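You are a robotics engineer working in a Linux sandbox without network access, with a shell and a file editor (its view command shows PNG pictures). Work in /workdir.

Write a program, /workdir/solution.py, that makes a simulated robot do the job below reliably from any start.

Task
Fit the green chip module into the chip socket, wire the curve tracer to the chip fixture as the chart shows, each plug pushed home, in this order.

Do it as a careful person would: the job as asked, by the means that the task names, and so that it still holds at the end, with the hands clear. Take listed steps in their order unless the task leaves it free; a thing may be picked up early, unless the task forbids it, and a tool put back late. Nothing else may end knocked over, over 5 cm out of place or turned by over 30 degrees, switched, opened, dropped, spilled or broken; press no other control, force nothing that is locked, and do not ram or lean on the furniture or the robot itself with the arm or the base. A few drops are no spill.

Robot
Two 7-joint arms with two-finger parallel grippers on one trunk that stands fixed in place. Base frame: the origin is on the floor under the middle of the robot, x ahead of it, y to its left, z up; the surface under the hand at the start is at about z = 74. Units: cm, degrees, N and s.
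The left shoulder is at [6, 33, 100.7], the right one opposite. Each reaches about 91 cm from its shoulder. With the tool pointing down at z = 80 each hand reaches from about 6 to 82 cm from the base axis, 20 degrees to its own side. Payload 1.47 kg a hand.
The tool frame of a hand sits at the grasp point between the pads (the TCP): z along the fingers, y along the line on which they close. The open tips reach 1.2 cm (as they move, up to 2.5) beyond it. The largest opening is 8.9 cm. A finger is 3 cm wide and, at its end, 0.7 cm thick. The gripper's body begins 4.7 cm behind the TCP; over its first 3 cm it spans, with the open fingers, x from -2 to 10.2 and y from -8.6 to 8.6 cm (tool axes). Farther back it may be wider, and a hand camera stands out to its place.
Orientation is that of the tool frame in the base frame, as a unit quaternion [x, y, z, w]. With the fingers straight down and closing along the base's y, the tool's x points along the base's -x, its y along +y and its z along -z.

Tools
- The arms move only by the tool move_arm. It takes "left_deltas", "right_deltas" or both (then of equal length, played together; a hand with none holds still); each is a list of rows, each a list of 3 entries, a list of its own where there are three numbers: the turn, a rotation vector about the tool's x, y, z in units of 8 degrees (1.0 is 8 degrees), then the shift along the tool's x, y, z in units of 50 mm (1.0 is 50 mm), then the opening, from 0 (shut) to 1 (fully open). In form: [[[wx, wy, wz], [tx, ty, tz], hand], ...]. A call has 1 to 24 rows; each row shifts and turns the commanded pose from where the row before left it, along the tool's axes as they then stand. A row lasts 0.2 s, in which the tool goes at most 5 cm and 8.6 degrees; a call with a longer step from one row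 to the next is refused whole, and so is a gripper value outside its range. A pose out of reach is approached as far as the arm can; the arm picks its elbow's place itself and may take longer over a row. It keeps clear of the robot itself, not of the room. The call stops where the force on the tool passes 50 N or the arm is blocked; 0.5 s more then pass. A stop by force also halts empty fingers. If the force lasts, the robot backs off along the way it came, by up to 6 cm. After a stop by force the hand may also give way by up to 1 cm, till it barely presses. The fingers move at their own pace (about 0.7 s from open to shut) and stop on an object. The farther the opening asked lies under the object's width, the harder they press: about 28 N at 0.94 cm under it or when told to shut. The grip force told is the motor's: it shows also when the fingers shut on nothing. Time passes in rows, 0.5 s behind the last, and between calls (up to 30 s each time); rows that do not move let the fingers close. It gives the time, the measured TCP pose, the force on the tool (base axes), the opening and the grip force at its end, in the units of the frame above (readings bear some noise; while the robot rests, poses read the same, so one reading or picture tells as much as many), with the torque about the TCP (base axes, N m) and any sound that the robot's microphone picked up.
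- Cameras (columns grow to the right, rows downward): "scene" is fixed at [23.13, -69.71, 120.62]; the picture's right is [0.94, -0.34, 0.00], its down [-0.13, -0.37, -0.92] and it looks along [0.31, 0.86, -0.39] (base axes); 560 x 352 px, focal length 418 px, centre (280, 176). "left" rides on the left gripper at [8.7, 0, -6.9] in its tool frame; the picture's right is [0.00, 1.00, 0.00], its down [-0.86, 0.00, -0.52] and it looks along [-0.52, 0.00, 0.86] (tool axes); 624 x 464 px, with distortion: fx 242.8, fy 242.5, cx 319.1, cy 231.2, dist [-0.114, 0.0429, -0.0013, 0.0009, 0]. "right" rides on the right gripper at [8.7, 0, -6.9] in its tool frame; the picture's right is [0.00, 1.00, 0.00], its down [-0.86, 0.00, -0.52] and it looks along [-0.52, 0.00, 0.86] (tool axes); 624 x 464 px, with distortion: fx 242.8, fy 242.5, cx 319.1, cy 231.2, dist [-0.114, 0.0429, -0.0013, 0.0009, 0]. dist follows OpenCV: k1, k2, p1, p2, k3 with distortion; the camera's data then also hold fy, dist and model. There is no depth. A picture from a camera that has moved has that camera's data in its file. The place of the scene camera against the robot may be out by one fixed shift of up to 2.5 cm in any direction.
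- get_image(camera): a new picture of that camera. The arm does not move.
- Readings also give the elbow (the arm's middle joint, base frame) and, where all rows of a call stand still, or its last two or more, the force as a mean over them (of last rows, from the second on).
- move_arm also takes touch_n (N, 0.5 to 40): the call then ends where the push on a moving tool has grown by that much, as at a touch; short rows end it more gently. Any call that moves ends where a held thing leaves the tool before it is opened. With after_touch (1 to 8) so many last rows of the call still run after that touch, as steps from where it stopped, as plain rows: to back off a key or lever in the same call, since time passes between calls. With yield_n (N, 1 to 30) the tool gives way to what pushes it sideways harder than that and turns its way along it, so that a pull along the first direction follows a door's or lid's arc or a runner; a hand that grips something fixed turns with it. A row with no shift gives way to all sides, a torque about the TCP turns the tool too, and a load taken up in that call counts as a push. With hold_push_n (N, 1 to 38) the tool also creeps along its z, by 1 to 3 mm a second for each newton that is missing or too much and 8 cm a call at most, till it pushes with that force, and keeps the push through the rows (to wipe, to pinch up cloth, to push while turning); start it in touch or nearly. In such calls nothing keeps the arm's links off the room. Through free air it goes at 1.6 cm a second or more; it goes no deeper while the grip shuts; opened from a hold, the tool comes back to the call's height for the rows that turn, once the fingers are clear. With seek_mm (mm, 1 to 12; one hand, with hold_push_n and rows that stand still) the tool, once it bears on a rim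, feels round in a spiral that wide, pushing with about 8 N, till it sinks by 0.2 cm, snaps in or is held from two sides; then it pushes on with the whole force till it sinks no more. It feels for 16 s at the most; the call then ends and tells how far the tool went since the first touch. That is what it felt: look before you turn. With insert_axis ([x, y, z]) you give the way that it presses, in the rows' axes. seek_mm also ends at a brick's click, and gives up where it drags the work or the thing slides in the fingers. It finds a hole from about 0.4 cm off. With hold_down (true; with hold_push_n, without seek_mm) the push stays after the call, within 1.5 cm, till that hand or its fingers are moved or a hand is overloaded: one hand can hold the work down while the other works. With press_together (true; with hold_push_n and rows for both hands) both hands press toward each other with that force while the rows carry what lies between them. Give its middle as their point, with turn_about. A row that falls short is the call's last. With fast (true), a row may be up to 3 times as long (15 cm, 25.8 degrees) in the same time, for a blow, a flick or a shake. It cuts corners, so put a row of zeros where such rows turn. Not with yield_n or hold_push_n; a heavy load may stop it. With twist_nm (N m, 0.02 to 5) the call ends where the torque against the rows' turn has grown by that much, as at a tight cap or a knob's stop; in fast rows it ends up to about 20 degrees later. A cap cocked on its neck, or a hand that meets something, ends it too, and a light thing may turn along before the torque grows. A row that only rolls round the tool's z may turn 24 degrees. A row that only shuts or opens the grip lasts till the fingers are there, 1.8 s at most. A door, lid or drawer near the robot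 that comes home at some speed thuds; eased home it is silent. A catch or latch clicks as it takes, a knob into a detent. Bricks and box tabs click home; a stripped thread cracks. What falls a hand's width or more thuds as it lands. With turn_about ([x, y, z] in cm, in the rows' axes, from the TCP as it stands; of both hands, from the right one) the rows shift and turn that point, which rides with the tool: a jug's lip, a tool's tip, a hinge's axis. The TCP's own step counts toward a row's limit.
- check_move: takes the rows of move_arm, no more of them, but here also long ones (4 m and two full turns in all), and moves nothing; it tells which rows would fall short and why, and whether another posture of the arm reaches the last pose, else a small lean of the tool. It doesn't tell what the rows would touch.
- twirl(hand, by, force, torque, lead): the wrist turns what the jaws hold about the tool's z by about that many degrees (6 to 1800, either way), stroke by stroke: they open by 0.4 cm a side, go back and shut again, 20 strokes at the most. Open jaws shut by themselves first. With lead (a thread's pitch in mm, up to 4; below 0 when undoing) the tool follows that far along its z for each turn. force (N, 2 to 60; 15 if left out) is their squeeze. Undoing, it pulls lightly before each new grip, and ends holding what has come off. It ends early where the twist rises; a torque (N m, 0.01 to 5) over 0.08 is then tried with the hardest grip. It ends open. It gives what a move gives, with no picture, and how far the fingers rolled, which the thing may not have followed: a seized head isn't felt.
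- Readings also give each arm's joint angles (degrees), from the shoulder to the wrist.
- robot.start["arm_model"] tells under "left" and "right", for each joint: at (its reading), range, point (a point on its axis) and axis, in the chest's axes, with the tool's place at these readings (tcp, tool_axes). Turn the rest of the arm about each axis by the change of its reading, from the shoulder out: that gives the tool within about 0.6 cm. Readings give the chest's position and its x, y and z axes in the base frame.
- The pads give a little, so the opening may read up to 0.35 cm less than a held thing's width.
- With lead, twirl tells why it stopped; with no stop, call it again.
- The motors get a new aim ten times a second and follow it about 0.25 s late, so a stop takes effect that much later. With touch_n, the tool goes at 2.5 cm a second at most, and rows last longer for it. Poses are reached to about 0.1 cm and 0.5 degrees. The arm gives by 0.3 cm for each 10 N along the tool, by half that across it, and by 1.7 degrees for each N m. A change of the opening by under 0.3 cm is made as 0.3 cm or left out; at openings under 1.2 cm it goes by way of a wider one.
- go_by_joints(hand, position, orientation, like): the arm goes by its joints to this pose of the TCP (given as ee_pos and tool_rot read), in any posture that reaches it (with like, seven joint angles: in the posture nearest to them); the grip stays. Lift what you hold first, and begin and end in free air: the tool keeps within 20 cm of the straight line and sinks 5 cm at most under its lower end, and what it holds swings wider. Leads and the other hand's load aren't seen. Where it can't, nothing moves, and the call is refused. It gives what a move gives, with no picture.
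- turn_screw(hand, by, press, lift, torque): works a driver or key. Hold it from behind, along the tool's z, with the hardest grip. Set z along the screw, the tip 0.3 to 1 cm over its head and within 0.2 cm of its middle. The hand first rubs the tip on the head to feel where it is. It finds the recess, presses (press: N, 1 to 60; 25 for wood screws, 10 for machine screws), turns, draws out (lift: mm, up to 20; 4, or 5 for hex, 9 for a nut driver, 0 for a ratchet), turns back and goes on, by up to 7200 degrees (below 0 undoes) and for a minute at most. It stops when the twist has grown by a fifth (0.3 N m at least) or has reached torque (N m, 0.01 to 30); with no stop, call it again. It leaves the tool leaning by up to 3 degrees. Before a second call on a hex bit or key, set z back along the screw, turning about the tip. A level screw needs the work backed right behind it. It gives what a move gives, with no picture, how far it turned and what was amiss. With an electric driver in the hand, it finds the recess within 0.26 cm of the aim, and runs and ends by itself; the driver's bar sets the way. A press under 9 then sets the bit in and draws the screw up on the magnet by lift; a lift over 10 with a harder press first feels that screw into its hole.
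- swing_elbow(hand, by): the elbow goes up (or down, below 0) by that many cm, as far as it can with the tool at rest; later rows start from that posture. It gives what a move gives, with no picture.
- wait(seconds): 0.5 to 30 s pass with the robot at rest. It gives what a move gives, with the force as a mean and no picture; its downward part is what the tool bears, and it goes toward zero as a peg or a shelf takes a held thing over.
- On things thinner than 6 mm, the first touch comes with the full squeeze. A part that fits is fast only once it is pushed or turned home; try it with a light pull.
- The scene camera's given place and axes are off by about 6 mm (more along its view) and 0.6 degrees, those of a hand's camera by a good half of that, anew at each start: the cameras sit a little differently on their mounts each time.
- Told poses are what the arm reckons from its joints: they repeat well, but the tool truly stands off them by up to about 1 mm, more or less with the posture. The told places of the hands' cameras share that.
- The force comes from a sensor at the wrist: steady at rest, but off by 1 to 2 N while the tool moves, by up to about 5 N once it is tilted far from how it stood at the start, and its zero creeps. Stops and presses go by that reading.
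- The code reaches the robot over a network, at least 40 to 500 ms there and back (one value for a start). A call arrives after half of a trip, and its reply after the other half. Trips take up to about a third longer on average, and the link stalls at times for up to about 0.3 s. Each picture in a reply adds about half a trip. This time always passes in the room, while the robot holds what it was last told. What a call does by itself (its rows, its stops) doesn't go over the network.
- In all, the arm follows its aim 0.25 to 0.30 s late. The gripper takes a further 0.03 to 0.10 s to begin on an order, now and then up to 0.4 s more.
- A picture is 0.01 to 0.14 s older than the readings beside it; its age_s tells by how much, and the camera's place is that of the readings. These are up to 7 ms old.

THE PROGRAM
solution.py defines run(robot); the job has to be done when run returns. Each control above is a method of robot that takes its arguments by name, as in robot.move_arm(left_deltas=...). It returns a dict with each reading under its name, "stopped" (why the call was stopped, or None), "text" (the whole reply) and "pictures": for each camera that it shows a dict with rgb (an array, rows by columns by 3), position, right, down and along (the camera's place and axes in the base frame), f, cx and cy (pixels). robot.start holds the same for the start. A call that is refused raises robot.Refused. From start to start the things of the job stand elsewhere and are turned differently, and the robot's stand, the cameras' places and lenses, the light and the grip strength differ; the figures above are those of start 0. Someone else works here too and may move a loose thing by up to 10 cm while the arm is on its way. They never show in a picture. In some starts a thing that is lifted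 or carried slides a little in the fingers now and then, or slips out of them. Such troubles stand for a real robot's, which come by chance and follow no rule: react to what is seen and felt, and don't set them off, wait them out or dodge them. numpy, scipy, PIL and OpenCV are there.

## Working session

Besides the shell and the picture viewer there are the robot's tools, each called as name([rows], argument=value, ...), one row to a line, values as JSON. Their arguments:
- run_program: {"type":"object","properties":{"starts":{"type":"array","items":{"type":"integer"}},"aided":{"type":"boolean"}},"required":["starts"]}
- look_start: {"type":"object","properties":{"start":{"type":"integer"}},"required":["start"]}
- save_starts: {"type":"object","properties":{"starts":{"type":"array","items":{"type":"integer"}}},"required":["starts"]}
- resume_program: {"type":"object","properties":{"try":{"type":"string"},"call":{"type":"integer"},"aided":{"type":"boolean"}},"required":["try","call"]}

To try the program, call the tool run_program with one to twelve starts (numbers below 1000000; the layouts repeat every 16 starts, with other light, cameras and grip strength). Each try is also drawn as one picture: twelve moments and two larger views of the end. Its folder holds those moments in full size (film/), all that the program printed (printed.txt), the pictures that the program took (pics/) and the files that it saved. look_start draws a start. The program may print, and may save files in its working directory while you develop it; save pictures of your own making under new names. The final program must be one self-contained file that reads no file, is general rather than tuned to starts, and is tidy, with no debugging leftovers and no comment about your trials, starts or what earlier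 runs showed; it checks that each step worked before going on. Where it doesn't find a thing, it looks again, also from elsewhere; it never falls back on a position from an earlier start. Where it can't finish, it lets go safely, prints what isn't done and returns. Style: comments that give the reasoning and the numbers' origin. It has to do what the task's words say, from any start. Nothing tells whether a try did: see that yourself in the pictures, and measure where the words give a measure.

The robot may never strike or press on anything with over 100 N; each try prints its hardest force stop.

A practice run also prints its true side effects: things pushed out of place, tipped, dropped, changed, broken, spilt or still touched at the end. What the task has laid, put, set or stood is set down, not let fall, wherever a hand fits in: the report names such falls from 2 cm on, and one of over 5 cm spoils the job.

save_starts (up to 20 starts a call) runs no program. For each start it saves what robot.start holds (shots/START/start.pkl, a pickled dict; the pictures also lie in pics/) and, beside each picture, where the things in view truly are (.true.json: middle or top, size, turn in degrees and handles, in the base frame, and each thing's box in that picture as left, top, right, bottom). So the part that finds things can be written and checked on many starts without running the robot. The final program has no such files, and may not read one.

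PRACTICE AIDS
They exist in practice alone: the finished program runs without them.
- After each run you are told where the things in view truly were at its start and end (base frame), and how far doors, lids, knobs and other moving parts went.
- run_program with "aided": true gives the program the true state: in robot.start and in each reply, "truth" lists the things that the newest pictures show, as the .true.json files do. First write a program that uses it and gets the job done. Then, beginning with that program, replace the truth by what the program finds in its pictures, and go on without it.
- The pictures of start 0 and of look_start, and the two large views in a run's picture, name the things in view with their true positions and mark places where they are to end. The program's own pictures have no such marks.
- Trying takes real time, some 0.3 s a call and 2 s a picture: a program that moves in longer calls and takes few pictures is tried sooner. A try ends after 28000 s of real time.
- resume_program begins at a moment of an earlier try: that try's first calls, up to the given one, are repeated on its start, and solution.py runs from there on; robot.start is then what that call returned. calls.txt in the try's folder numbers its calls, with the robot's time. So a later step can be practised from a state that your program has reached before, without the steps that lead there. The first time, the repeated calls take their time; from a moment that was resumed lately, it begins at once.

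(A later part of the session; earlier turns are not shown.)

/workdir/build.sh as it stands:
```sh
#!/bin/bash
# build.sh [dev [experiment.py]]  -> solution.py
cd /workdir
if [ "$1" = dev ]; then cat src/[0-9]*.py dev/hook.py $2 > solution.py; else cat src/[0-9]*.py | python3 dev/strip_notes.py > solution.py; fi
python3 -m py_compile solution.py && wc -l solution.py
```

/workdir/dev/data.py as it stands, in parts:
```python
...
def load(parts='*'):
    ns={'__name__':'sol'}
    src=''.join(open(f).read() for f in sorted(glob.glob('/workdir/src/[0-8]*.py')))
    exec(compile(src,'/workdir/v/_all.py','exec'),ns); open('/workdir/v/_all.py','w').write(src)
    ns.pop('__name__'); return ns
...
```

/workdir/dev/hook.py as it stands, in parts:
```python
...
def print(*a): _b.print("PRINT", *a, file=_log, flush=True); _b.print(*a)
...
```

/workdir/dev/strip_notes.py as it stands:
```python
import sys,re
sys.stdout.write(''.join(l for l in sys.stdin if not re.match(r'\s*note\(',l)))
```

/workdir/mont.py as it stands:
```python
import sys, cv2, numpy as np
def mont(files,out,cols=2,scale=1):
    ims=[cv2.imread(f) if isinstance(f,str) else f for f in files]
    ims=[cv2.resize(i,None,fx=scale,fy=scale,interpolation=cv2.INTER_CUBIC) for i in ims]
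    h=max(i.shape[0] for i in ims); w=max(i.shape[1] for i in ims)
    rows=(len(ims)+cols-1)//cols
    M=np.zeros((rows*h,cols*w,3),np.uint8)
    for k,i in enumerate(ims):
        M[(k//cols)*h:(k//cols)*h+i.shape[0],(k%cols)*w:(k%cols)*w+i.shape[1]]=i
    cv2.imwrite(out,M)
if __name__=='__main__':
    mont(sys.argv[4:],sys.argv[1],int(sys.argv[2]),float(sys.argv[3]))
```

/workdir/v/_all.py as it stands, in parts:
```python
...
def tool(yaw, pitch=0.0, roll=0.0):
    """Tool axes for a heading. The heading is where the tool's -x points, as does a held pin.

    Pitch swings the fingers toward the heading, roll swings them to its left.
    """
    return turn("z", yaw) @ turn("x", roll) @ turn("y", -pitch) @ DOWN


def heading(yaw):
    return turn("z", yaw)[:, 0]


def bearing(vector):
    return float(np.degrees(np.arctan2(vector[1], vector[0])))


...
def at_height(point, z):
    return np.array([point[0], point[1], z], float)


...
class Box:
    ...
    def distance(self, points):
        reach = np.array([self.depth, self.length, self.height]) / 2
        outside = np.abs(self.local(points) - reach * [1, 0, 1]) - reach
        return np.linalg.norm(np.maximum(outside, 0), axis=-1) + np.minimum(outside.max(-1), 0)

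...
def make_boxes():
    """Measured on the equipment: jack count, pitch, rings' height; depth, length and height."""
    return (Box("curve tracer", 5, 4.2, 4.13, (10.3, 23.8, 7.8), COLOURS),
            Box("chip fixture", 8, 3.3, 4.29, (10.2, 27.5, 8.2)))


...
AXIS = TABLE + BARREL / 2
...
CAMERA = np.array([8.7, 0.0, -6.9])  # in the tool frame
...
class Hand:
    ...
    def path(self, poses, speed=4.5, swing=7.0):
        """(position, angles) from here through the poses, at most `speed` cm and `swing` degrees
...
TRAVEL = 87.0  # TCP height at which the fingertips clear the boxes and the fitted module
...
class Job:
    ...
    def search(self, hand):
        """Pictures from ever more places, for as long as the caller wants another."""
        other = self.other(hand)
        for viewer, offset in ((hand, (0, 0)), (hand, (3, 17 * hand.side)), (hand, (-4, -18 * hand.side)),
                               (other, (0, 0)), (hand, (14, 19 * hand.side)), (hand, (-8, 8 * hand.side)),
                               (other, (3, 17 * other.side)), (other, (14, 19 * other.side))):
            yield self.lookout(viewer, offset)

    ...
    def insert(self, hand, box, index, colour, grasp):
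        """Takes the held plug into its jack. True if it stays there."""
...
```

```bash
cd /workdir; ./build.sh && python3 v/unused.py; sed -n 85,221p src/20_boxes.py; cat src/45_insertion.py; awk 'length>112' solution.py | head; grep -n "note(\|true_socket" solution.py
```

```text
1776 solution.py
longest 112 []
        tint = colour_maps(on.mean(0), np.maximum(off.mean((0, -1)), 0.2))
        scores = [np.clip(ring / 0.12, 0, 1) * np.clip(2 * tint[c], 0, 1) * seen
                  for c in box.ring_colours]
    scores = [cv2.GaussianBlur(cv2.dilate(s.astype(np.float32), disc(3)), (0, 0), 0.8)
              for s in scores]
    best = (0.0, None)
    for yaw in np.arange(-25, 25.1, 1.0):
        total = 0
        for index in box.free:
            shift = heading(yaw + 90)[:2] * box.offsets[index] / grid.step
            total = total + cv2.warpAffine(scores[index], np.c_[np.eye(2), -shift], seen.shape[::-1])
        col, row, value = peak(total / len(box.free))
        if value > best[0]:
            best = (value, np.array([*grid.point(col, row)[:2], yaw]))
    return best[1] if best[0] > 0.45 else None


def find_rings(view, box, reach=0.7):
    """[(jack index, pixel)] of the free rings seen within `reach` of where they are expected."""
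    step = 0.04
    across = heading(box.yaw + 90)
    template = Patch([0, 0, 0], across, UP, 2.5, 2.5, step)
    radius = np.hypot(template.u, template.v)
    inner, outer = (radius > 0.42) & (radius < RING), (radius >= RING) & (radius < 1.25)
    kernel = (inner / inner.sum() - outer / outer.sum()).astype(np.float32)
    found = []
    for index in box.free:
        patch = Patch(box.ring(index), across, UP, 2.5 + 2 * reach, 2.5 + 2 * reach, step)
        image = box.ring_image(view.sample(patch.points))
        response = cv2.matchTemplate(image, kernel, cv2.TM_CCORR)
        col, row, contrast = peak(response)
        if not (0.5 < col < response.shape[1] - 1.5 and 0.5 < row < response.shape[0] - 1.5):
            continue
        window = np.s_[round(row):round(row) + len(kernel), round(col):round(col) + len(kernel)]
        used = inner | outer
        likeness = np.corrcoef(image[window][used], inner[used])[0, 1] if contrast > 0.05 else 0
        if likeness > 0.7 and view.sees(patch.points)[window][radius < 1.1].all():
            centre = patch.point(col + template.half[0], row + template.half[1])
            found.append((index, view.project(centre)))
    return found


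def in_place(view, box):
    """Whether a picture of the whole face shows at least half the free rings where they should be."""
    return 2 * len(find_rings(view, box)) >= len(box.free)


def ring_errors(view, box, rings):
    """How far the rings lie from where the box's pose puts them, in units of 0.3 pixels."""
    indices, pixels = zip(*rings)
    return (view.project(box.ring(list(indices))) - pixels).ravel() / 0.3


def relocate_box(view, box):
    """Brings the box's pose up to date from a picture. True if the rings in it agreed."""
    before = box.pose.copy()
    for reach in (0.6, 1.5):
        rings = find_rings(view, box, reach)
        if not rings:
            continue

        def errors(pose):
            box.pose = pose
            # The old pose only steadies what few rings leave open, the yaw above all.
            return np.r_[ring_errors(view, box, rings), (pose - before) / [1.0, 1.0, 0.7]]

        fit = least_squares(errors, before, loss="soft_l1", f_scale=2.0)
        box.pose = fit.x
        if np.percentile(np.abs(fit.fun[:-3]), 75) < 6:
            return True
        box.pose = before
    return False


# ---------------------------------------------------------------- camera calibration
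FINGERTIP = np.array([1.5, 0.0, 2.22])  # the shut fingers' edge nearest the camera, tool frame


def finger_outline(views):
    """Mask and tip pixel of the shut fingers: what stays black while the background changes."""
    light = np.max([v.image.mean(-1) for v in views], 0)
    _, labels = cv2.connectedComponents((light < 0.42).astype(np.uint8), connectivity=4)
    mask = labels == labels[330, round(views[0].centre[0])]
    mask = cv2.morphologyEx(mask.astype(np.uint8), cv2.MORPH_OPEN, np.ones((9, 15), np.uint8))
    top = np.flatnonzero(mask.any(1))[0]
    middle = round(np.flatnonzero(mask[top + 8]).mean())

    def edge(profile):
        """Where a profile that starts on the finger has risen half way to the background."""
        half = (profile[:3].mean() + np.median(profile[-5:])) / 2
        i = np.argmax(profile > half)
        return i - (profile[i] - half) / (profile[i] - profile[i - 1])

    across = light[top + 4:top + 14].mean(0)
    beside = np.r_[middle - 9:middle - 4, middle + 5:middle + 10]  # the pads leave a notch between
    column = middle + (edge(across[middle:middle + 22]) - edge(across[middle:middle - 22:-1])) / 2
    row = top + 8 - edge(light[top + 8:top - 10:-1][:, beside].mean(1))
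    return mask, np.array([column, row])


def calibrate(views, box, tip_point, tip_pixel):
    """Fits the camera's mount and the box's pose to the rings in several pictures.

    The rings from different places fix how the camera is turned; the fingertip (`tip_point`, as
    it stood in the first picture) and the rings' height fix where it sits. The priors are the
    stated spread of the mounts, 0.35 cm and 0.35 degrees. Returns the median miss in pixels.
    """
    mount = views[0].mount
    for reach in (1.0, 0.5):
        seen = [(v, find_rings(v, box, reach)) for v in views]
        seen = [(v, rings) for v, rings in seen if len(rings) >= 2]
        if len(seen) < 2:
            return np.inf

        def errors(x):
            mount[:], box.pose = x[:6], x[6:9]
            parts = []
            for (view, rings), slack in zip(seen, x[9:].reshape(-1, 3)):
                # The arm truly stands up to 0.1 cm off its reading, differently in each pose.
                view.mount = mount + np.r_[slack, 0, 0, 0]
                parts.append(ring_errors(view, box, rings))
                view.mount = mount
            return np.concatenate(parts + [(views[0].project(tip_point) - tip_pixel) / 0.5,
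                                           x[:3] / 0.35, x[3:6] / np.radians(0.35), x[9:] / 0.03])

        fit = least_squares(errors, np.r_[mount, box.pose, np.zeros(3 * len(seen))],
                            loss="soft_l1", f_scale=2.0, x_scale="jac")
        errors(fit.x)
    return 0.3 * np.median(np.abs(fit.fun[:2 * sum(len(rings) for _, rings in seen)]))


def make_boxes():
    """Measured on the equipment: jack count, pitch, rings' height; depth, length and height."""
    return (Box("curve tracer", 5, 4.2, 4.13, (10.3, 23.8, 7.8), COLOURS),
            Box("chip fixture", 8, 3.3, 4.29, (10.2, 27.5, 8.2)))


# ---------------------------------------------------------------- pushing a plug home
GRIP_BACK = 0.6  # the TCP behind the barrel's middle: the pads then stop 0.6 short of the panel
GRIP_ABOVE = 2.05  # and above its axis: the fingertips then reach 0.4 past it
PIN_TIP = 3.0  # the pin's tip ahead of the barrel's middle
PIN = 1.5
PLUG_OPENING = 2.2  # the open fingers still fit between plugs in neighbouring jacks
MOST_LEAN = 20.0  # rolled any farther round a plug, the gripper's body meets the box's top


class Insertion:
    """A held plug on its way into a jack. Depths are those of the pin's tip past the panel.

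    Only the snap tells that it is home: a box may slide away under less than the plug needs.
    The hand is upright, or leans outward round the plug's axis to gain reach.
    """

    def __init__(self, hand, box, index, below=GRIP_ABOVE):
        self.hand, self.jack, self.yaw, self.ahead = hand, box.jack(index), box.yaw, heading(box.yaw)
        self.tip = np.array([-GRIP_BACK - PIN_TIP, 0, below])
        self.lean = hand.lean(self.jack + below * UP)
        self.snaps = hand.link.snaps

    def pose(self, tip, lean):
        angles = (self.yaw, 0, -self.hand.side * lean)
        return (tip - tool(*angles) @ self.tip, *angles)

    def pose_at(self, depth):
        return self.pose(self.jack + depth * self.ahead, self.lean)

    def course(self):
        """The poses that the arm has to be able to follow: in, and the twists to either side."""
        home = self.jack + PIN * self.ahead
        return (self.pose_at(-2.4), self.pose_at(PIN + 1),
                self.pose(home, self.lean - 10), self.pose(home, MOST_LEAN))

    def shift_to(self, depth):
        return self.jack + depth * self.ahead - self.hand.position - self.hand.axes @ self.tip

    @property
    def depth(self):
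        return -self.shift_to(0) @ self.ahead

    @property
    def push(self):
        return -self.hand.load @ self.ahead

    @property
    def home(self):
        return self.hand.link.snaps > self.snaps

    def enter(self):
        """Brings the pin into the mouth of the jack, by feel if need be. True if it is in."""
        ready, *angles = self.pose_at(-2.4)
        if not (self.hand.move((ready + 5 * UP, *angles), speed=2) and self.hand.move((ready,), touch=TUG)):
            return False
        # Short steps, all forward, take up the joints' play and leave the aim within a millimetre.
        for stand_off in (-1.4, -0.6):
            self.hand.shift(self.shift_to(stand_off))
        self.hand.tare()
        note("aim error", self.shift_to(self.depth))
        self.hand.shift(self.shift_to(0.55), speed=0.2, touch=4)
        note("touch at %.2f" % self.depth, self.shift_to(self.depth), self.hand.load)
        self.feel(0.3, lambda: self.depth > 0.7 or self.push > 5)
        touched = self.depth
        if touched < 0.35 and not self.home:
            self.hand.hold(4, hold_push_n=8, seek_mm=5, insert_axis=[-1, 0, 0])
            note("seek to %.2f" % self.depth, self.shift_to(self.depth))
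        return self.home or self.depth > min(0.35, touched + 0.2)

    def feel(self, step, enough):
        """Goes in, or out, by steps until the plug snaps home or it is `enough()`."""
        for _ in range(16):
            if self.home or enough() or not self.hand.feel_along(step * self.ahead):
                return

    def twist(self, push, lean):
        """Rolls the plug round its own axis toward this lean, as far as the arm can, and brings the
        load toward this push. False if the robot stopped it."""
        hand = self.hand
        tip = hand.position + hand.axes @ self.tip
        start = np.r_[tip, -hand.side * hand.angles[2]]
        end = np.r_[tip + np.clip((hand.load + push * self.ahead) / 25, -0.3, 0.3), lean]
        hand.move(*[self.pose(step[:3], step[3]) for step in np.linspace(start, end, 5)[1:]])
        return not hand.readings["stopped"]

    def work_in(self, pushes, deepest, least_lean):
        """Twists to and fro under a growing push. That turns the friction, up to 35 N in a
        straight push, sideways, and the pin creeps home under some 10 N."""
        leans = (min(least_lean + 20, MOST_LEAN), least_lean)
        for push, lean in zip(pushes, cycle(leans)):
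            if self.home or self.depth > deepest or not self.twist(push, lean):
                return

    def holds(self):
        """Whether the jack keeps the plug. One that follows a light pull is drawn back."""
        self.feel(-0.4, lambda: self.depth < -0.3 or self.push < -5)
        if self.home or self.depth >= -0.3:
            return True
        self.hand.shift(min(-2.4 - self.depth, 0) * self.ahead)
        return False

    def ease(self):
        """Takes the load off, rather by too little than too much: a plug may pull out at 5 N."""
        self.hand.shift(self.hand.load / HARD)

    def let_go(self):
        self.hand.grip(PLUG_OPENING)
```

```bash
cd /workdir; cat > v/t_hov.py <<'E'
import sys,re; sys.path.insert(0,'/workdir/dev')
from data import *
ns=load(); globals().update(ns)
tot=0
for f in sorted(glob.glob('runs/03[2356]_*/log.txt')):
    L=open(f).read().split('\n'); run,s=map(int,re.findall(r'(\d+)_start(\d+)',f)[0])
    for i,l in enumerate(L):
        m=re.match(r'\s+# (\w+) wide \[(.*?)\] near (.*)',l)
        if not m: continue
        n=int(re.search(r'PIC (\d+)',L[i-1]).group(1)); pose=np.array(m.group(2).split(),float)
        d=pickle.load(open(f'runs/{run:03d}_start{s}/p{n:03d}.pkl','rb')); boxes=make_boxes()
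        for b,(p,pl) in zip(boxes,d['state']['boxes']): b.pose=p
        axes=d['state']['hands'][d['cam']][3]; yaw=bearing(-axes[:,0]); middle=at_height(pose,AXIS); tot+=1
        for ahead in (0,4,8):
            place=at_height(pose,TRAVEL)+ahead*heading(yaw)
            gaps=np.min([b.distance(np.linspace(middle,place+tool(yaw)@CAMERA,40)) for b in boxes],0)
            if gaps.min()>min(gaps[0]-0.5,2.0): break
        if ahead or m.group(3)=='[]': print(run,s,n,m.group(1),pose,'ahead',ahead,'gap %.1f'%gaps[0],m.group(3)[:50])
print(tot)
E
python3 v/t_hov.py
```

```text
32 97 49 yellow [ 51.61 -14.71 259.5 ] ahead 4 gap 1.8 [array([ 51.45, -14.91, 259.  ])]
33 126 135 blue [ 68.59 -12.34  -6.  ] ahead 0 gap 2.7 []
35 133 80 green [ 27.65  -9.32 213.  ] ahead 0 gap 24.7 []
35 133 84 green [53.12 28.77 26.5 ] ahead 8 gap 2.5 []
35 133 89 green [53.23 25.53 25.  ] ahead 8 gap 2.4 []
35 133 100 blue [53.16 25.92 25.5 ] ahead 8 gap 2.4 []
35 133 122 black [ 31.7   -8.05 215.  ] ahead 0 gap 20.6 []
35 133 131 black [ 60.17  80.03 279.  ] ahead 0 gap 34.6 []
35 133 138 black [34.05 -5.94 35.5 ] ahead 0 gap 18.4 []
810
```

run_program(starts=[180,190,178,179,186,181,191,183,188,189,177,185])

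```text
start 180: the program ran to its end; ended at 781 s after 495 calls; force stops 0; side effects: none; picture: runs/039_start180/film.png
truly, at the start (base frame, cm): green chip module middle [72.5, -33.8, 74.9], turned 0.0 degrees; chip socket top [68.9, -11.5, 82.2], turned -90.0 degrees; blue test lead middle [42.8, 10.6, 74.2]; blue test plug middle [42.9, 37.7, 74.6], turned 0.0 degrees; blue test plug middle [42.5, -16.4, 74.6], turned 179.0 degrees; red test lead middle [49.3, -9.1, 74.3]; red test plug middle [49.1, 17.8, 74.6], turned 178.0 degrees; red test plug middle [49.0, -36.0, 74.6], turned 1.0 degrees; green test lead middle [51.2, 3.2, 74.3]; green test plug middle [50.8, 29.9, 74.6], turned 179.0 degrees; green test plug middle [49.8, -23.6, 74.6], turned -4.0 degrees; black test lead middle [55.3, -2.1, 74.2]; black test plug middle [57.2, 24.9, 74.6], turned 169.0 degrees; black test plug middle [53.4, -29.1, 74.6], turned 38.0 degrees; yellow test lead middle [59.8, 5.9, 74.2]; yellow test plug middle [58.8, 32.9, 74.6], turned 6.0 degrees
truly, at the end (base frame, cm): green chip module middle [68.9, -11.5, 83.1], turned 88.0 degrees; chip socket top [69.0, -11.5, 82.2], turned -90.0 degrees; blue test lead middle [51.7, -1.0, 76.0]; blue test plug middle [63.9, 14.3, 78.2], turned -89.0 degrees; blue test plug middle [63.9, -16.5, 78.2], turned -91.0 degrees; red test lead middle [52.3, 10.1, 75.6]; red test plug middle [63.9, 26.9, 78.2], turned 89.0 degrees; red test plug middle [64.0, -3.3, 78.2], turned 92.0 degrees; green test lead middle [55.1, -2.0, 76.8]; green test plug middle [64.0, 18.5, 78.2], turned 89.0 degrees; green test plug middle [63.9, -23.0, 78.2], turned -93.0 degrees; black test lead middle [51.8, -4.2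, 75.8]; black test plug middle [63.9, 10.1, 78.2], turned 88.0 degrees; black test plug middle [64.0, -13.2, 78.2], turned 80.0 degrees; yellow test lead middle [52.7, 6.3, 75.5]; yellow test plug middle [64.0, 22.7, 78.2], turned 89.0 degrees
Chart: red to jack 2, yellow to jack 3, green to jack 8, blue to jack 6, black to jack 5
Done.

start 190: the program ran to its end; ended at 840 s after 543 calls; force stops 0; side effects: none; picture: runs/039_start190/film.png
truly, at the start (base frame, cm): green chip module middle [36.3, -11.9, 74.9], turned -76.0 degrees; chip socket top [61.9, 4.2, 82.3], turned -89.0 degrees; blue test lead middle [42.0, 31.1, 74.3]; blue test plug middle [46.8, 57.6, 74.6], turned -9.0 degrees; blue test plug middle [37.4, 4.5, 74.6], turned 169.0 degrees; red test lead middle [42.0, 11.1, 74.2]; red test plug middle [40.6, 38.0, 74.6], turned 12.0 degrees; red test plug middle [41.1, -15.9, 74.6], turned 178.0 degrees; green test lead middle [51.5, 8.1, 74.2]; green test plug middle [48.0, 34.9, 74.6], turned -174.0 degrees; green test plug middle [55.0, -18.8, 74.6], turned 10.0 degrees; black test lead middle [47.4, 21.3, 74.2]; black test plug middle [46.8, 48.3, 74.6], turned 171.0 degrees; black test plug middle [47.9, -5.7, 74.6], turned 55.0 degrees; yellow test lead middle [61.6, 11.2, 74.2]; yellow test plug middle [57.2, 37.8, 74.6], turned 10.0 degrees
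truly, at the end (base frame, cm): green chip module middle [61.9, 4.2, 83.1], turned 92.0 degrees; chip socket top [61.9, 4.2, 82.2], turned -89.0 degrees; blue test lead middle [45.9, 15.5, 76.1]; blue test plug middle [58.9, 29.3, 78.2], turned 84.0 degrees; blue test plug middle [57.0, -0.9, 78.2], turned -89.0 degrees; red test lead middle [45.6, 26.9, 75.7]; red test plug middle [58.9, 41.9, 78.2], turned 89.0 degrees; red test plug middle [56.8, 12.3, 78.2], turned -90.0 degrees; green test lead middle [49.5, 13.7, 75.5]; green test plug middle [59.0, 33.5, 78.2], turned -81.0 degrees; green test plug middle [57.2, -7.4, 78.2], turned -90.0 degrees; black test lead middle [45.8, 16.7, 75.8]; black test plug middle [59.0, 25.1, 78.2], turned -88.0 degrees; black test plug middle [56.9, 2.4, 78.2], turned -105.0 degrees; yellow test lead middle [47.3, 20.7, 75.6]; yellow test plug middle [58.9, 37.7, 78.2], turned 89.0 degrees
Chart: red to jack 2, yellow to jack 3, green to jack 8, blue to jack 6, black to jack 5
Done.

start 178: the program ran to its end; ended at 881 s after 569 calls; force stops 0; side effects: none; picture: runs/039_start178/film.png
truly, at the start (base frame, cm): green chip module middle [44.0, -26.9, 74.9], turned 145.0 degrees; chip socket top [63.9, -2.2, 82.2], turned -90.0 degrees; blue test lead middle [46.3, 24.0, 74.2]; blue test plug middle [47.1, 51.0, 74.6], turned -5.0 degrees; blue test plug middle [43.8, -2.9, 74.6], turned 175.0 degrees; red test lead middle [39.1, 14.1, 74.2]; red test plug middle [36.0, 41.0, 74.6], turned -174.0 degrees; red test plug middle [42.4, -12.8, 74.6], turned 7.0 degrees; green test lead middle [45.1, 11.6, 74.3]; green test plug middle [45.3, 37.9, 74.6], turned -17.0 degrees; green test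 plug middle [45.7, -15.3, 74.6], turned 179.0 degrees; black test lead middle [51.3, 10.5, 74.2]; black test plug middle [51.8, 37.5, 74.6], turned 172.0 degrees; black test plug middle [50.7, -16.5, 74.6], turned 39.0 degrees; yellow test lead middle [58.8, 3.1, 74.2]; yellow test plug middle [56.9, 30.1, 74.6], turned 47.0 degrees
truly, at the end (base frame, cm): green chip module middle [63.9, -2.2, 83.1], turned -90.0 degrees; chip socket top [63.9, -2.2, 82.2], turned -90.0 degrees; blue test lead middle [47.3, 10.1, 76.0]; blue test plug middle [59.0, 24.3, 78.2], turned -29.0 degrees; blue test plug middle [58.8, -7.1, 78.2], turned -91.0 degrees; red test lead middle [46.8, 20.5, 75.6]; red test plug middle [58.9, 36.9, 78.2], turned 76.0 degrees; red test plug middle [58.9, 6.1, 78.2], turned 94.0 degrees; green test lead middle [50.7, 8.1, 75.8]; green test plug middle [59.0, 28.5, 78.2], turned 87.0 degrees; green test plug middle [58.8, -13.7, 78.2], turned -93.0 degrees; black test lead middle [48.8, 7.8, 75.7]; black test plug middle [59.0, 20.1, 78.2], turned 83.0 degrees; black test plug middle [58.9, -3.8, 78.2], turned -90.0 degrees; yellow test lead middle [48.7, 14.5, 75.8]; yellow test plug middle [58.9, 32.7, 78.2], turned 92.0 degrees
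Chart: red to jack 2, yellow to jack 3, green to jack 8, blue to jack 6, black to jack 5
Done.

start 179: the program ran to its end; ended at 1035 s after 585 calls; force stops 0; side effects: none; picture: runs/039_start179/film.png
truly, at the start (base frame, cm): green chip module middle [60.3, -32.2, 74.9], turned 6.0 degrees; chip socket top [62.0, -14.6, 82.3], turned -92.0 degrees; blue test lead middle [38.1, 6.7, 74.2]; blue test plug middle [37.0, 33.7, 74.6], turned 3.0 degrees; blue test plug middle [39.0, -20.3, 74.6], turned -178.0 degrees; red test lead middle [50.9, 7.2, 74.3]; red test plug middle [47.9, 33.5, 74.6], turned -5.0 degrees; red test plug middle [53.0, -19.2, 74.6], turned 179.0 degrees; green test lead middle [49.8, -10.1, 74.3]; green test plug middle [45.5, 15.8, 74.6], turned -7.0 degrees; green test plug middle [54.3, -36.5, 74.6], turned -170.0 degrees; black test lead middle [50.3, -1.9, 74.2]; black test plug middle [51.7, 25.1, 74.6], turned -174.0 degrees; black test plug middle [48.5, -28.8, 74.6], turned 4.0 degrees; yellow test lead middle [60.0, -14.0, 74.2]; yellow test plug middle [56.5, 12.9, 74.6], turned 52.0 degrees
truly, at the end (base frame, cm): green chip module middle [62.1, -14.6, 83.1], turned 89.0 degrees; chip socket top [62.1, -14.6, 82.2], turned -91.0 degrees; blue test lead middle [45.4, -4.4, 75.9]; blue test plug middle [59.0, 9.3, 78.2], turned -89.0 degrees; blue test plug middle [57.0, -19.5, 78.2], turned -92.0 degrees; red test lead middle [45.6, 7.3, 76.1]; red test plug middle [59.0, 21.9, 78.2], turned -90.0 degrees; red test plug middle [57.3, -6.3, 78.2], turned -90.0 degrees; green test lead middle [48.3, -6.1, 75.6]; green test plug middle [59.0, 13.5, 78.2], turned -88.0 degrees; green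 test plug middle [56.8, -26.0, 78.2], turned -92.0 degrees; black test lead middle [45.4, -4.2, 75.8]; black test plug middle [58.9, 5.1, 78.2], turned -89.0 degrees; black test plug middle [57.1, -16.2, 78.2], turned -91.0 degrees; yellow test lead middle [46.3, 2.5, 76.0]; yellow test plug middle [58.9, 17.7, 78.2], turned 90.0 degrees
Chart: red to jack 2, yellow to jack 3, green to jack 8, blue to jack 6, black to jack 5
Done.

start 186: the program ran to its end; ended at 859 s after 504 calls; force stops 0; side effects: none; picture: runs/039_start186/film.png
truly, at the start (base frame, cm): green chip module middle [58.7, -25.3, 74.9], turned -64.0 degrees; chip socket top [68.0, -2.0, 82.2], turned -87.0 degrees; blue test lead middle [43.0, 11.8, 74.2]; blue test plug middle [43.7, 38.8, 74.6], turned -1.0 degrees; blue test plug middle [42.1, -15.3, 74.6], turned 178.0 degrees; red test lead middle [46.5, 22.5, 74.2]; red test plug middle [47.4, 49.6, 74.6], turned 178.0 degrees; red test plug middle [45.9, -4.5, 74.6], turned -1.0 degrees; green test lead middle [48.4, 10.2, 74.2]; green test plug middle [50.6, 37.1, 74.6], turned 175.0 degrees; green test plug middle [46.4, -16.8, 74.6], turned -2.0 degrees; black test lead middle [61.1, 2.2, 74.2]; black test plug middle [55.2, 27.8, 74.6], turned 2.0 degrees; black test plug middle [65.9, -24.1, 74.6], turned -169.0 degrees; yellow test lead middle [57.3, 18.9, 74.3]; yellow test plug middle [56.9, 45.7, 74.6], turned -178.0 degrees
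truly, at the end (base frame, cm): green chip module middle [68.0, -2.1, 83.1], turned 92.0 degrees; chip socket top [68.0, -2.0, 82.2], turned -88.0 degrees; blue test lead middle [51.5, 8.7, 76.0]; blue test plug middle [63.9, 24.3, 78.2], turned 88.0 degrees; blue test plug middle [63.2, -7.2, 78.2], turned -89.0 degrees; red test lead middle [51.3, 21.4, 75.7]; red test plug middle [63.9, 36.9, 78.2], turned 27.0 degrees; red test plug middle [62.7, 6.0, 78.2], turned -89.0 degrees; green test lead middle [55.4, 7.4, 76.5]; green test plug middle [64.0, 28.5, 78.2], turned 90.0 degrees; green test plug middle [63.5, -13.8, 78.2], turned 93.0 degrees; black test lead middle [51.8, 4.9, 75.7]; black test plug middle [64.0, 20.1, 78.2], turned 89.0 degrees; black test plug middle [63.1, -3.9, 78.2], turned 93.0 degrees; yellow test lead middle [54.3, 15.4, 75.4]; yellow test plug middle [64.0, 32.7, 78.2], turned 90.0 degrees
Chart: red to jack 2, yellow to jack 3, green to jack 8, blue to jack 6, black to jack 5
Done.

start 181: the program ran to its end; ended at 840 s after 482 calls; force stops 0; side effects: none; picture: runs/039_start181/film.png
truly, at the start (base frame, cm): green chip module middle [43.6, -23.3, 74.9], turned 41.0 degrees; chip socket top [56.5, 2.8, 82.2], turned -92.0 degrees; blue test lead middle [38.0, 28.1, 74.2]; blue test plug middle [43.2, 54.6, 74.6], turned -11.0 degrees; blue test plug middle [32.7, 1.6, 74.6], turned 168.0 degrees; red test lead middle [33.7, 15.1, 74.2]; red test plug middle [36.5, 42.0, 74.6], turned 174.0 degrees; red test plug middle [31.1, -11.8, 74.6], turned -5.0 degrees; green test lead middle [45.3, 8.5, 74.3]; green test plug middle [41.8, 34.9, 74.6], turned 176.0 degrees; green test plug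 middle [49.3, -18.1, 74.6], turned 8.0 degrees; black test lead middle [43.4, 17.3, 74.2]; black test plug middle [46.0, 44.1, 74.6], turned 170.0 degrees; black test plug middle [41.0, -9.6, 74.6], turned 31.0 degrees; yellow test lead middle [51.8, 26.1, 74.2]; yellow test plug middle [54.6, 53.0, 74.6], turned 2.0 degrees
truly, at the end (base frame, cm): green chip module middle [56.4, 2.7, 83.1], turned 88.0 degrees; chip socket top [56.5, 2.8, 82.2], turned -92.0 degrees; blue test lead middle [40.9, 15.1, 75.8]; blue test plug middle [53.9, 29.3, 78.2], turned -89.0 degrees; blue test plug middle [51.3, -2.0, 78.2], turned -93.0 degrees; red test lead middle [40.7, 26.6, 75.7]; red test plug middle [53.9, 41.9, 78.2], turned 87.0 degrees; red test plug middle [51.7, 11.1, 78.2], turned -174.0 degrees; green test lead middle [44.5, 13.3, 75.6]; green test plug middle [54.0, 33.5, 78.2], turned 89.0 degrees; green test plug middle [51.1, -8.6, 78.2], turned -96.0 degrees; black test lead middle [40.8, 13.2, 75.7]; black test plug middle [53.9, 25.1, 78.2], turned 75.0 degrees; black test plug middle [51.4, 1.2, 78.2], turned -92.0 degrees; yellow test lead middle [42.6, 21.2, 76.0]; yellow test plug middle [54.0, 37.7, 78.2], turned 85.0 degrees
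Chart: red to jack 2, yellow to jack 3, green to jack 8, blue to jack 6, black to jack 5
Done.

start 191: the program ran to its end; ended at 897 s after 500 calls; force stops 0; side effects: none; picture: runs/039_start191/film.png
truly, at the start (base frame, cm): green chip module middle [71.0, -16.1, 74.9], turned -44.0 degrees; chip socket top [67.8, 4.1, 82.2], turned -94.0 degrees; blue test lead middle [43.1, 14.8, 74.2]; blue test plug middle [44.3, 41.8, 74.6], turned -2.0 degrees; blue test plug middle [41.7, -12.2, 74.6], turned 177.0 degrees; red test lead middle [54.9, 8.0, 74.2]; red test plug middle [53.3, 35.0, 74.6], turned -177.0 degrees; red test plug middle [56.8, -19.0, 74.6], turned 4.0 degrees; green test lead middle [48.7, 15.3, 74.2]; green test plug middle [50.2, 42.3, 74.6], turned 176.0 degrees; green test plug middle [47.3, -11.8, 74.6], turned -1.0 degrees; black test lead middle [59.7, 8.9, 74.2]; black test plug middle [57.4, 35.8, 74.6], turned 177.0 degrees; black test plug middle [62.1, -18.1, 74.6], turned 53.0 degrees; yellow test lead middle [56.6, 20.2, 74.2]; yellow test plug middle [53.7, 47.1, 74.6], turned 11.0 degrees
truly, at the end (base frame, cm): green chip module middle [67.9, 4.1, 83.1], turned 86.0 degrees; chip socket top [67.8, 4.1, 82.2], turned -94.0 degrees; blue test lead middle [50.8, 15.4, 76.1]; blue test plug middle [63.9, 29.3, 78.2], turned 50.0 degrees; blue test plug middle [62.5, -0.5, 78.2], turned 88.0 degrees; red test lead middle [51.2, 27.4, 75.8]; red test plug middle [63.9, 41.9, 78.2], turned -80.0 degrees; red test plug middle [63.4, 12.7, 78.2], turned -95.0 degrees; green test lead middle [53.5, 13.8, 76.4]; green test plug middle [63.9, 33.5, 78.2], turned 88.0 degrees; green test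 plug middle [61.9, -7.0, 78.2], turned -96.0 degrees; black test lead middle [50.4, 12.0, 75.8]; black test plug middle [63.9, 25.1, 78.2], turned -89.0 degrees; black test plug middle [62.7, 2.8, 78.2], turned -89.0 degrees; yellow test lead middle [51.4, 22.9, 75.5]; yellow test plug middle [63.9, 37.7, 78.2], turned 88.0 degrees
Chart: red to jack 2, yellow to jack 3, green to jack 8, blue to jack 6, black to jack 5
Done.

start 183: the program ran to its end; ended at 983 s after 489 calls; force stops 0; side effects: none; picture: runs/039_start183/film.png
truly, at the start (base frame, cm): green chip module middle [63.1, -33.6, 74.9], turned -43.0 degrees; chip socket top [63.1, -7.1, 82.2], turned -91.0 degrees; blue test lead middle [38.0, 4.9, 74.2]; blue test plug middle [37.7, 32.0, 74.6], turned 0.0 degrees; blue test plug middle [38.2, -22.1, 74.6], turned 180.0 degrees; red test lead middle [39.6, 13.5, 74.2]; red test plug middle [38.2, 40.5, 74.6], turned -177.0 degrees; red test plug middle [41.1, -13.5, 74.6], turned 4.0 degrees; green test lead middle [45.1, 4.0, 74.2]; green test plug middle [45.3, 31.0, 74.6], turned 179.0 degrees; green test plug middle [45.0, -23.0, 74.6], turned 2.0 degrees; black test lead middle [51.2, 12.3, 74.2]; black test plug middle [51.6, 39.4, 74.6], turned 172.0 degrees; black test plug middle [50.8, -14.7, 74.6], turned 41.0 degrees; yellow test lead middle [54.2, 4.9, 74.2]; yellow test plug middle [56.9, 31.8, 74.6], turned -2.0 degrees
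truly, at the end (base frame, cm): green chip module middle [63.1, -7.1, 83.1], turned 88.0 degrees; chip socket top [63.1, -7.1, 82.2], turned -91.0 degrees; blue test lead middle [46.3, 3.5, 75.9]; blue test plug middle [58.9, 19.3, 78.2], turned -89.0 degrees; blue test plug middle [58.0, -11.9, 78.2], turned -93.0 degrees; red test lead middle [46.4, 16.8, 75.7]; red test plug middle [58.9, 31.9, 78.2], turned -89.0 degrees; red test plug middle [58.3, 1.3, 78.2], turned -92.0 degrees; green test lead middle [49.8, 2.8, 76.5]; green test plug middle [59.0, 23.5, 78.2], turned 89.0 degrees; green test plug middle [57.9, -18.5, 78.2], turned 91.0 degrees; black test lead middle [46.7, 4.0, 76.0]; black test plug middle [59.0, 15.1, 78.2], turned 86.0 degrees; black test plug middle [58.1, -8.6, 78.2], turned -91.0 degrees; yellow test lead middle [48.0, 12.4, 75.5]; yellow test plug middle [59.0, 27.7, 78.2], turned -90.0 degrees
Chart: red to jack 2, yellow to jack 3, green to jack 8, blue to jack 6, black to jack 5
Done.

start 188: the program ran to its end; ended at 874 s after 556 calls; force stops 0; side effects: none; picture: runs/039_start188/film.png
truly, at the start (base frame, cm): green chip module middle [51.3, -20.0, 74.9], turned 8.0 degrees; chip socket top [52.8, -1.5, 82.2], turned -88.0 degrees; blue test lead middle [31.1, 26.5, 74.2]; blue test plug middle [31.0, 53.3, 74.6], turned -3.0 degrees; blue test plug middle [29.0, -0.1, 74.6], turned 172.0 degrees; red test lead middle [28.3, 9.0, 74.3]; red test plug middle [32.4, 35.4, 74.7], turned -20.0 degrees; red test plug middle [26.7, -17.9, 74.6], turned 174.0 degrees; green test lead middle [41.6, 3.2, 74.3]; green test plug middle [41.4, 29.6, 74.6], turned 172.0 degrees; green test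 plug middle [40.3, -23.3, 74.6], turned 3.0 degrees; black test lead middle [36.1, 16.9, 74.3]; black test plug middle [32.3, 43.4, 74.6], turned 13.0 degrees; black test plug middle [41.8, -9.0, 74.6], turned -167.0 degrees; yellow test lead middle [41.0, 12.6, 74.2]; yellow test plug middle [44.2, 39.3, 74.6], turned -3.0 degrees
truly, at the end (base frame, cm): green chip module middle [52.7, -1.5, 83.1], turned 92.0 degrees; chip socket top [52.8, -1.5, 82.2], turned -88.0 degrees; blue test lead middle [37.0, 10.9, 76.1]; blue test plug middle [48.9, 24.3, 78.2], turned 89.0 degrees; blue test plug middle [48.0, -6.6, 78.2], turned -89.0 degrees; red test lead middle [36.1, 21.6, 75.7]; red test plug middle [49.0, 36.9, 78.2], turned 89.0 degrees; red test plug middle [47.5, 6.6, 78.2], turned -90.0 degrees; green test lead middle [40.7, 7.9, 75.5]; green test plug middle [48.9, 28.5, 78.2], turned 89.0 degrees; green test plug middle [48.2, -13.2, 78.2], turned -95.0 degrees; black test lead middle [36.9, 10.7, 75.8]; black test plug middle [49.0, 20.1, 78.2], turned -87.0 degrees; black test plug middle [47.8, -3.3, 78.2], turned 92.0 degrees; yellow test lead middle [36.4, 17.4, 75.4]; yellow test plug middle [49.0, 32.7, 78.2], turned 89.0 degrees
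Chart: red to jack 2, yellow to jack 3, green to jack 8, blue to jack 6, black to jack 5
Done.

start 189: the program ran to its end; ended at 820 s after 510 calls; force stops 0; side effects: none; picture: runs/039_start189/film.png
truly, at the start (base frame, cm): green chip module middle [52.1, -15.8, 74.9], turned -29.0 degrees; chip socket top [61.8, -1.7, 82.2], turned -92.0 degrees; blue test lead middle [40.1, 22.8, 74.2]; blue test plug middle [43.7, 49.6, 74.6], turned -7.0 degrees; blue test plug middle [36.3, -4.0, 74.6], turned 172.0 degrees; red test lead middle [42.3, 11.7, 74.3]; red test plug middle [41.2, 38.7, 74.6], turned -1.0 degrees; red test plug middle [43.4, -15.2, 74.6], turned -178.0 degrees; green test lead middle [41.8, 9.7, 74.2]; green test plug middle [46.2, 36.3, 74.6], turned 171.0 degrees; green test plug middle [38.0, -16.9, 74.6], turned -8.0 degrees; black test lead middle [51.3, 18.2, 74.2]; black test plug middle [52.3, 45.2, 74.6], turned 171.0 degrees; black test plug middle [50.2, -8.8, 74.6], turned 38.0 degrees; yellow test lead middle [56.8, 21.4, 74.2]; yellow test plug middle [59.0, 48.4, 74.6], turned -1.0 degrees
truly, at the end (base frame, cm): green chip module middle [61.9, -1.8, 83.1], turned 88.0 degrees; chip socket top [61.9, -1.8, 82.2], turned -92.0 degrees; blue test lead middle [45.9, 10.1, 75.9]; blue test plug middle [59.0, 24.3, 78.2], turned -86.0 degrees; blue test plug middle [56.8, -6.5, 78.2], turned -100.0 degrees; red test lead middle [45.9, 21.9, 75.8]; red test plug middle [59.0, 36.9, 78.2], turned 89.0 degrees; red test plug middle [57.2, 6.6, 78.2], turned 89.0 degrees; green test lead middle [49.0, 8.1, 76.6]; green test plug middle [59.0, 28.4, 78.2], turned 90.0 degrees; green test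 plug middle [56.5, -13.1, 78.2], turned 89.0 degrees; black test lead middle [46.6, 8.8, 75.8]; black test plug middle [59.0, 20.1, 78.2], turned -89.0 degrees; black test plug middle [56.8, -3.3, 78.2], turned -91.0 degrees; yellow test lead middle [46.8, 16.9, 75.6]; yellow test plug middle [59.0, 32.7, 78.2], turned -89.0 degrees
Chart: red to jack 2, yellow to jack 3, green to jack 8, blue to jack 6, black to jack 5
Done.

start 177: the program ran to its end; ended at 846 s after 515 calls; force stops 0; side effects: none; picture: runs/039_start177/film.png
truly, at the start (base frame, cm): green chip module middle [45.3, -36.5, 74.9], turned 54.0 degrees; chip socket top [57.3, -10.0, 82.2], turned -92.0 degrees; blue test lead middle [37.7, 13.0, 74.3]; blue test plug middle [35.1, 39.8, 74.6], turned 11.0 degrees; blue test plug middle [39.9, -14.0, 74.6], turned -165.0 degrees; red test lead middle [33.0, 4.5, 74.2]; red test plug middle [34.8, 31.5, 74.6], turned 179.0 degrees; red test plug middle [30.7, -22.4, 74.6], turned -4.0 degrees; green test lead middle [40.0, -2.7, 74.2]; green test plug middle [41.8, 24.3, 74.6], turned 175.0 degrees; green test plug middle [38.3, -29.7, 74.6], turned -2.0 degrees; black test lead middle [48.9, -8.1, 74.2]; black test plug middle [45.7, 18.8, 74.6], turned 165.0 degrees; black test plug middle [52.4, -34.9, 74.6], turned 147.0 degrees; yellow test lead middle [49.1, 12.9, 74.2]; yellow test plug middle [47.7, 39.9, 74.6], turned 5.0 degrees
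truly, at the end (base frame, cm): green chip module middle [59.2, -10.1, 83.1], turned 89.0 degrees; chip socket top [59.2, -10.1, 82.2], turned -91.0 degrees; blue test lead middle [41.7, 0.9, 75.9]; blue test plug middle [53.9, 14.3, 78.2], turned -73.0 degrees; blue test plug middle [54.1, -14.9, 78.2], turned -92.0 degrees; red test lead middle [41.6, 14.1, 75.8]; red test plug middle [53.9, 26.9, 78.2], turned 89.0 degrees; red test plug middle [54.4, -1.7, 78.2], turned -157.0 degrees; green test lead middle [44.4, -1.3, 76.3]; green test plug middle [53.9, 18.5, 78.2], turned 90.0 degrees; green test plug middle [54.0, -21.5, 78.2], turned 91.0 degrees; black test lead middle [41.4, -3.3, 75.8]; black test plug middle [53.9, 10.1, 78.2], turned 89.0 degrees; black test plug middle [54.2, -11.6, 78.2], turned 66.0 degrees; yellow test lead middle [41.9, 7.9, 75.7]; yellow test plug middle [53.9, 22.7, 78.2], turned -85.0 degrees
Chart: red to jack 2, yellow to jack 3, green to jack 8, blue to jack 6, black to jack 5
Done.

start 185: the program ran to its end; ended at 738 s after 492 calls; force stops 1, the hardest at 50 N; side effects: none; picture: runs/039_start185/film.png
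truly, at the start (base frame, cm): green chip module middle [47.4, -39.4, 74.9], turned 44.0 degrees; chip socket top [56.9, -12.3, 82.2], turned -88.0 degrees; blue test lead middle [34.1, 3.1, 74.2]; blue test plug middle [33.7, 30.2, 74.6], turned 1.0 degrees; blue test plug middle [34.4, -23.9, 74.6], turned -179.0 degrees; red test lead middle [40.0, 10.6, 74.2]; red test plug middle [45.1, 37.1, 74.6], turned 169.0 degrees; red test plug middle [35.1, -15.6, 74.6], turned -2.0 degrees; green test lead middle [39.6, 4.5, 74.3]; green test plug middle [38.4, 31.4, 74.6], turned -178.0 degrees; green test plug middle [40.3, -22.5, 74.6], turned 2.0 degrees; black test lead middle [45.1, -1.6, 74.2]; black test plug middle [44.3, 25.4, 74.6], turned 172.0 degrees; black test plug middle [45.9, -28.6, 74.6], turned 54.0 degrees; yellow test lead middle [50.8, 3.1, 74.2]; yellow test plug middle [51.3, 30.1, 74.6], turned 3.0 degrees
truly, at the end (base frame, cm): green chip module middle [56.9, -12.3, 83.1], turned 92.0 degrees; chip socket top [56.9, -12.3, 82.2], turned -88.0 degrees; blue test lead middle [41.0, -1.3, 76.0]; blue test plug middle [54.0, 14.3, 78.2], turned -89.0 degrees; blue test plug middle [52.1, -17.4, 78.2], turned -89.0 degrees; red test lead middle [40.8, 11.8, 75.7]; red test plug middle [54.0, 26.9, 78.2], turned 83.0 degrees; red test plug middle [51.7, -4.2, 78.2], turned -89.0 degrees; green test lead middle [44.7, -2.6, 76.6]; green test plug middle [53.9, 18.5, 78.2], turned -87.0 degrees; green test plug middle [52.3, -24.0, 78.2], turned 95.0 degrees; black test lead middle [42.4, -5.8, 76.2]; black test plug middle [53.9, 10.1, 78.2], turned 84.0 degrees; black test plug middle [52.0, -14.1, 78.2], turned 95.0 degrees; yellow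 test lead middle [41.0, 7.0, 75.4]; yellow test plug middle [53.9, 22.7, 78.2], turned -89.0 degrees
Chart: red to jack 2, yellow to jack 3, green to jack 8, blue to jack 6, black to jack 5
Done.
```

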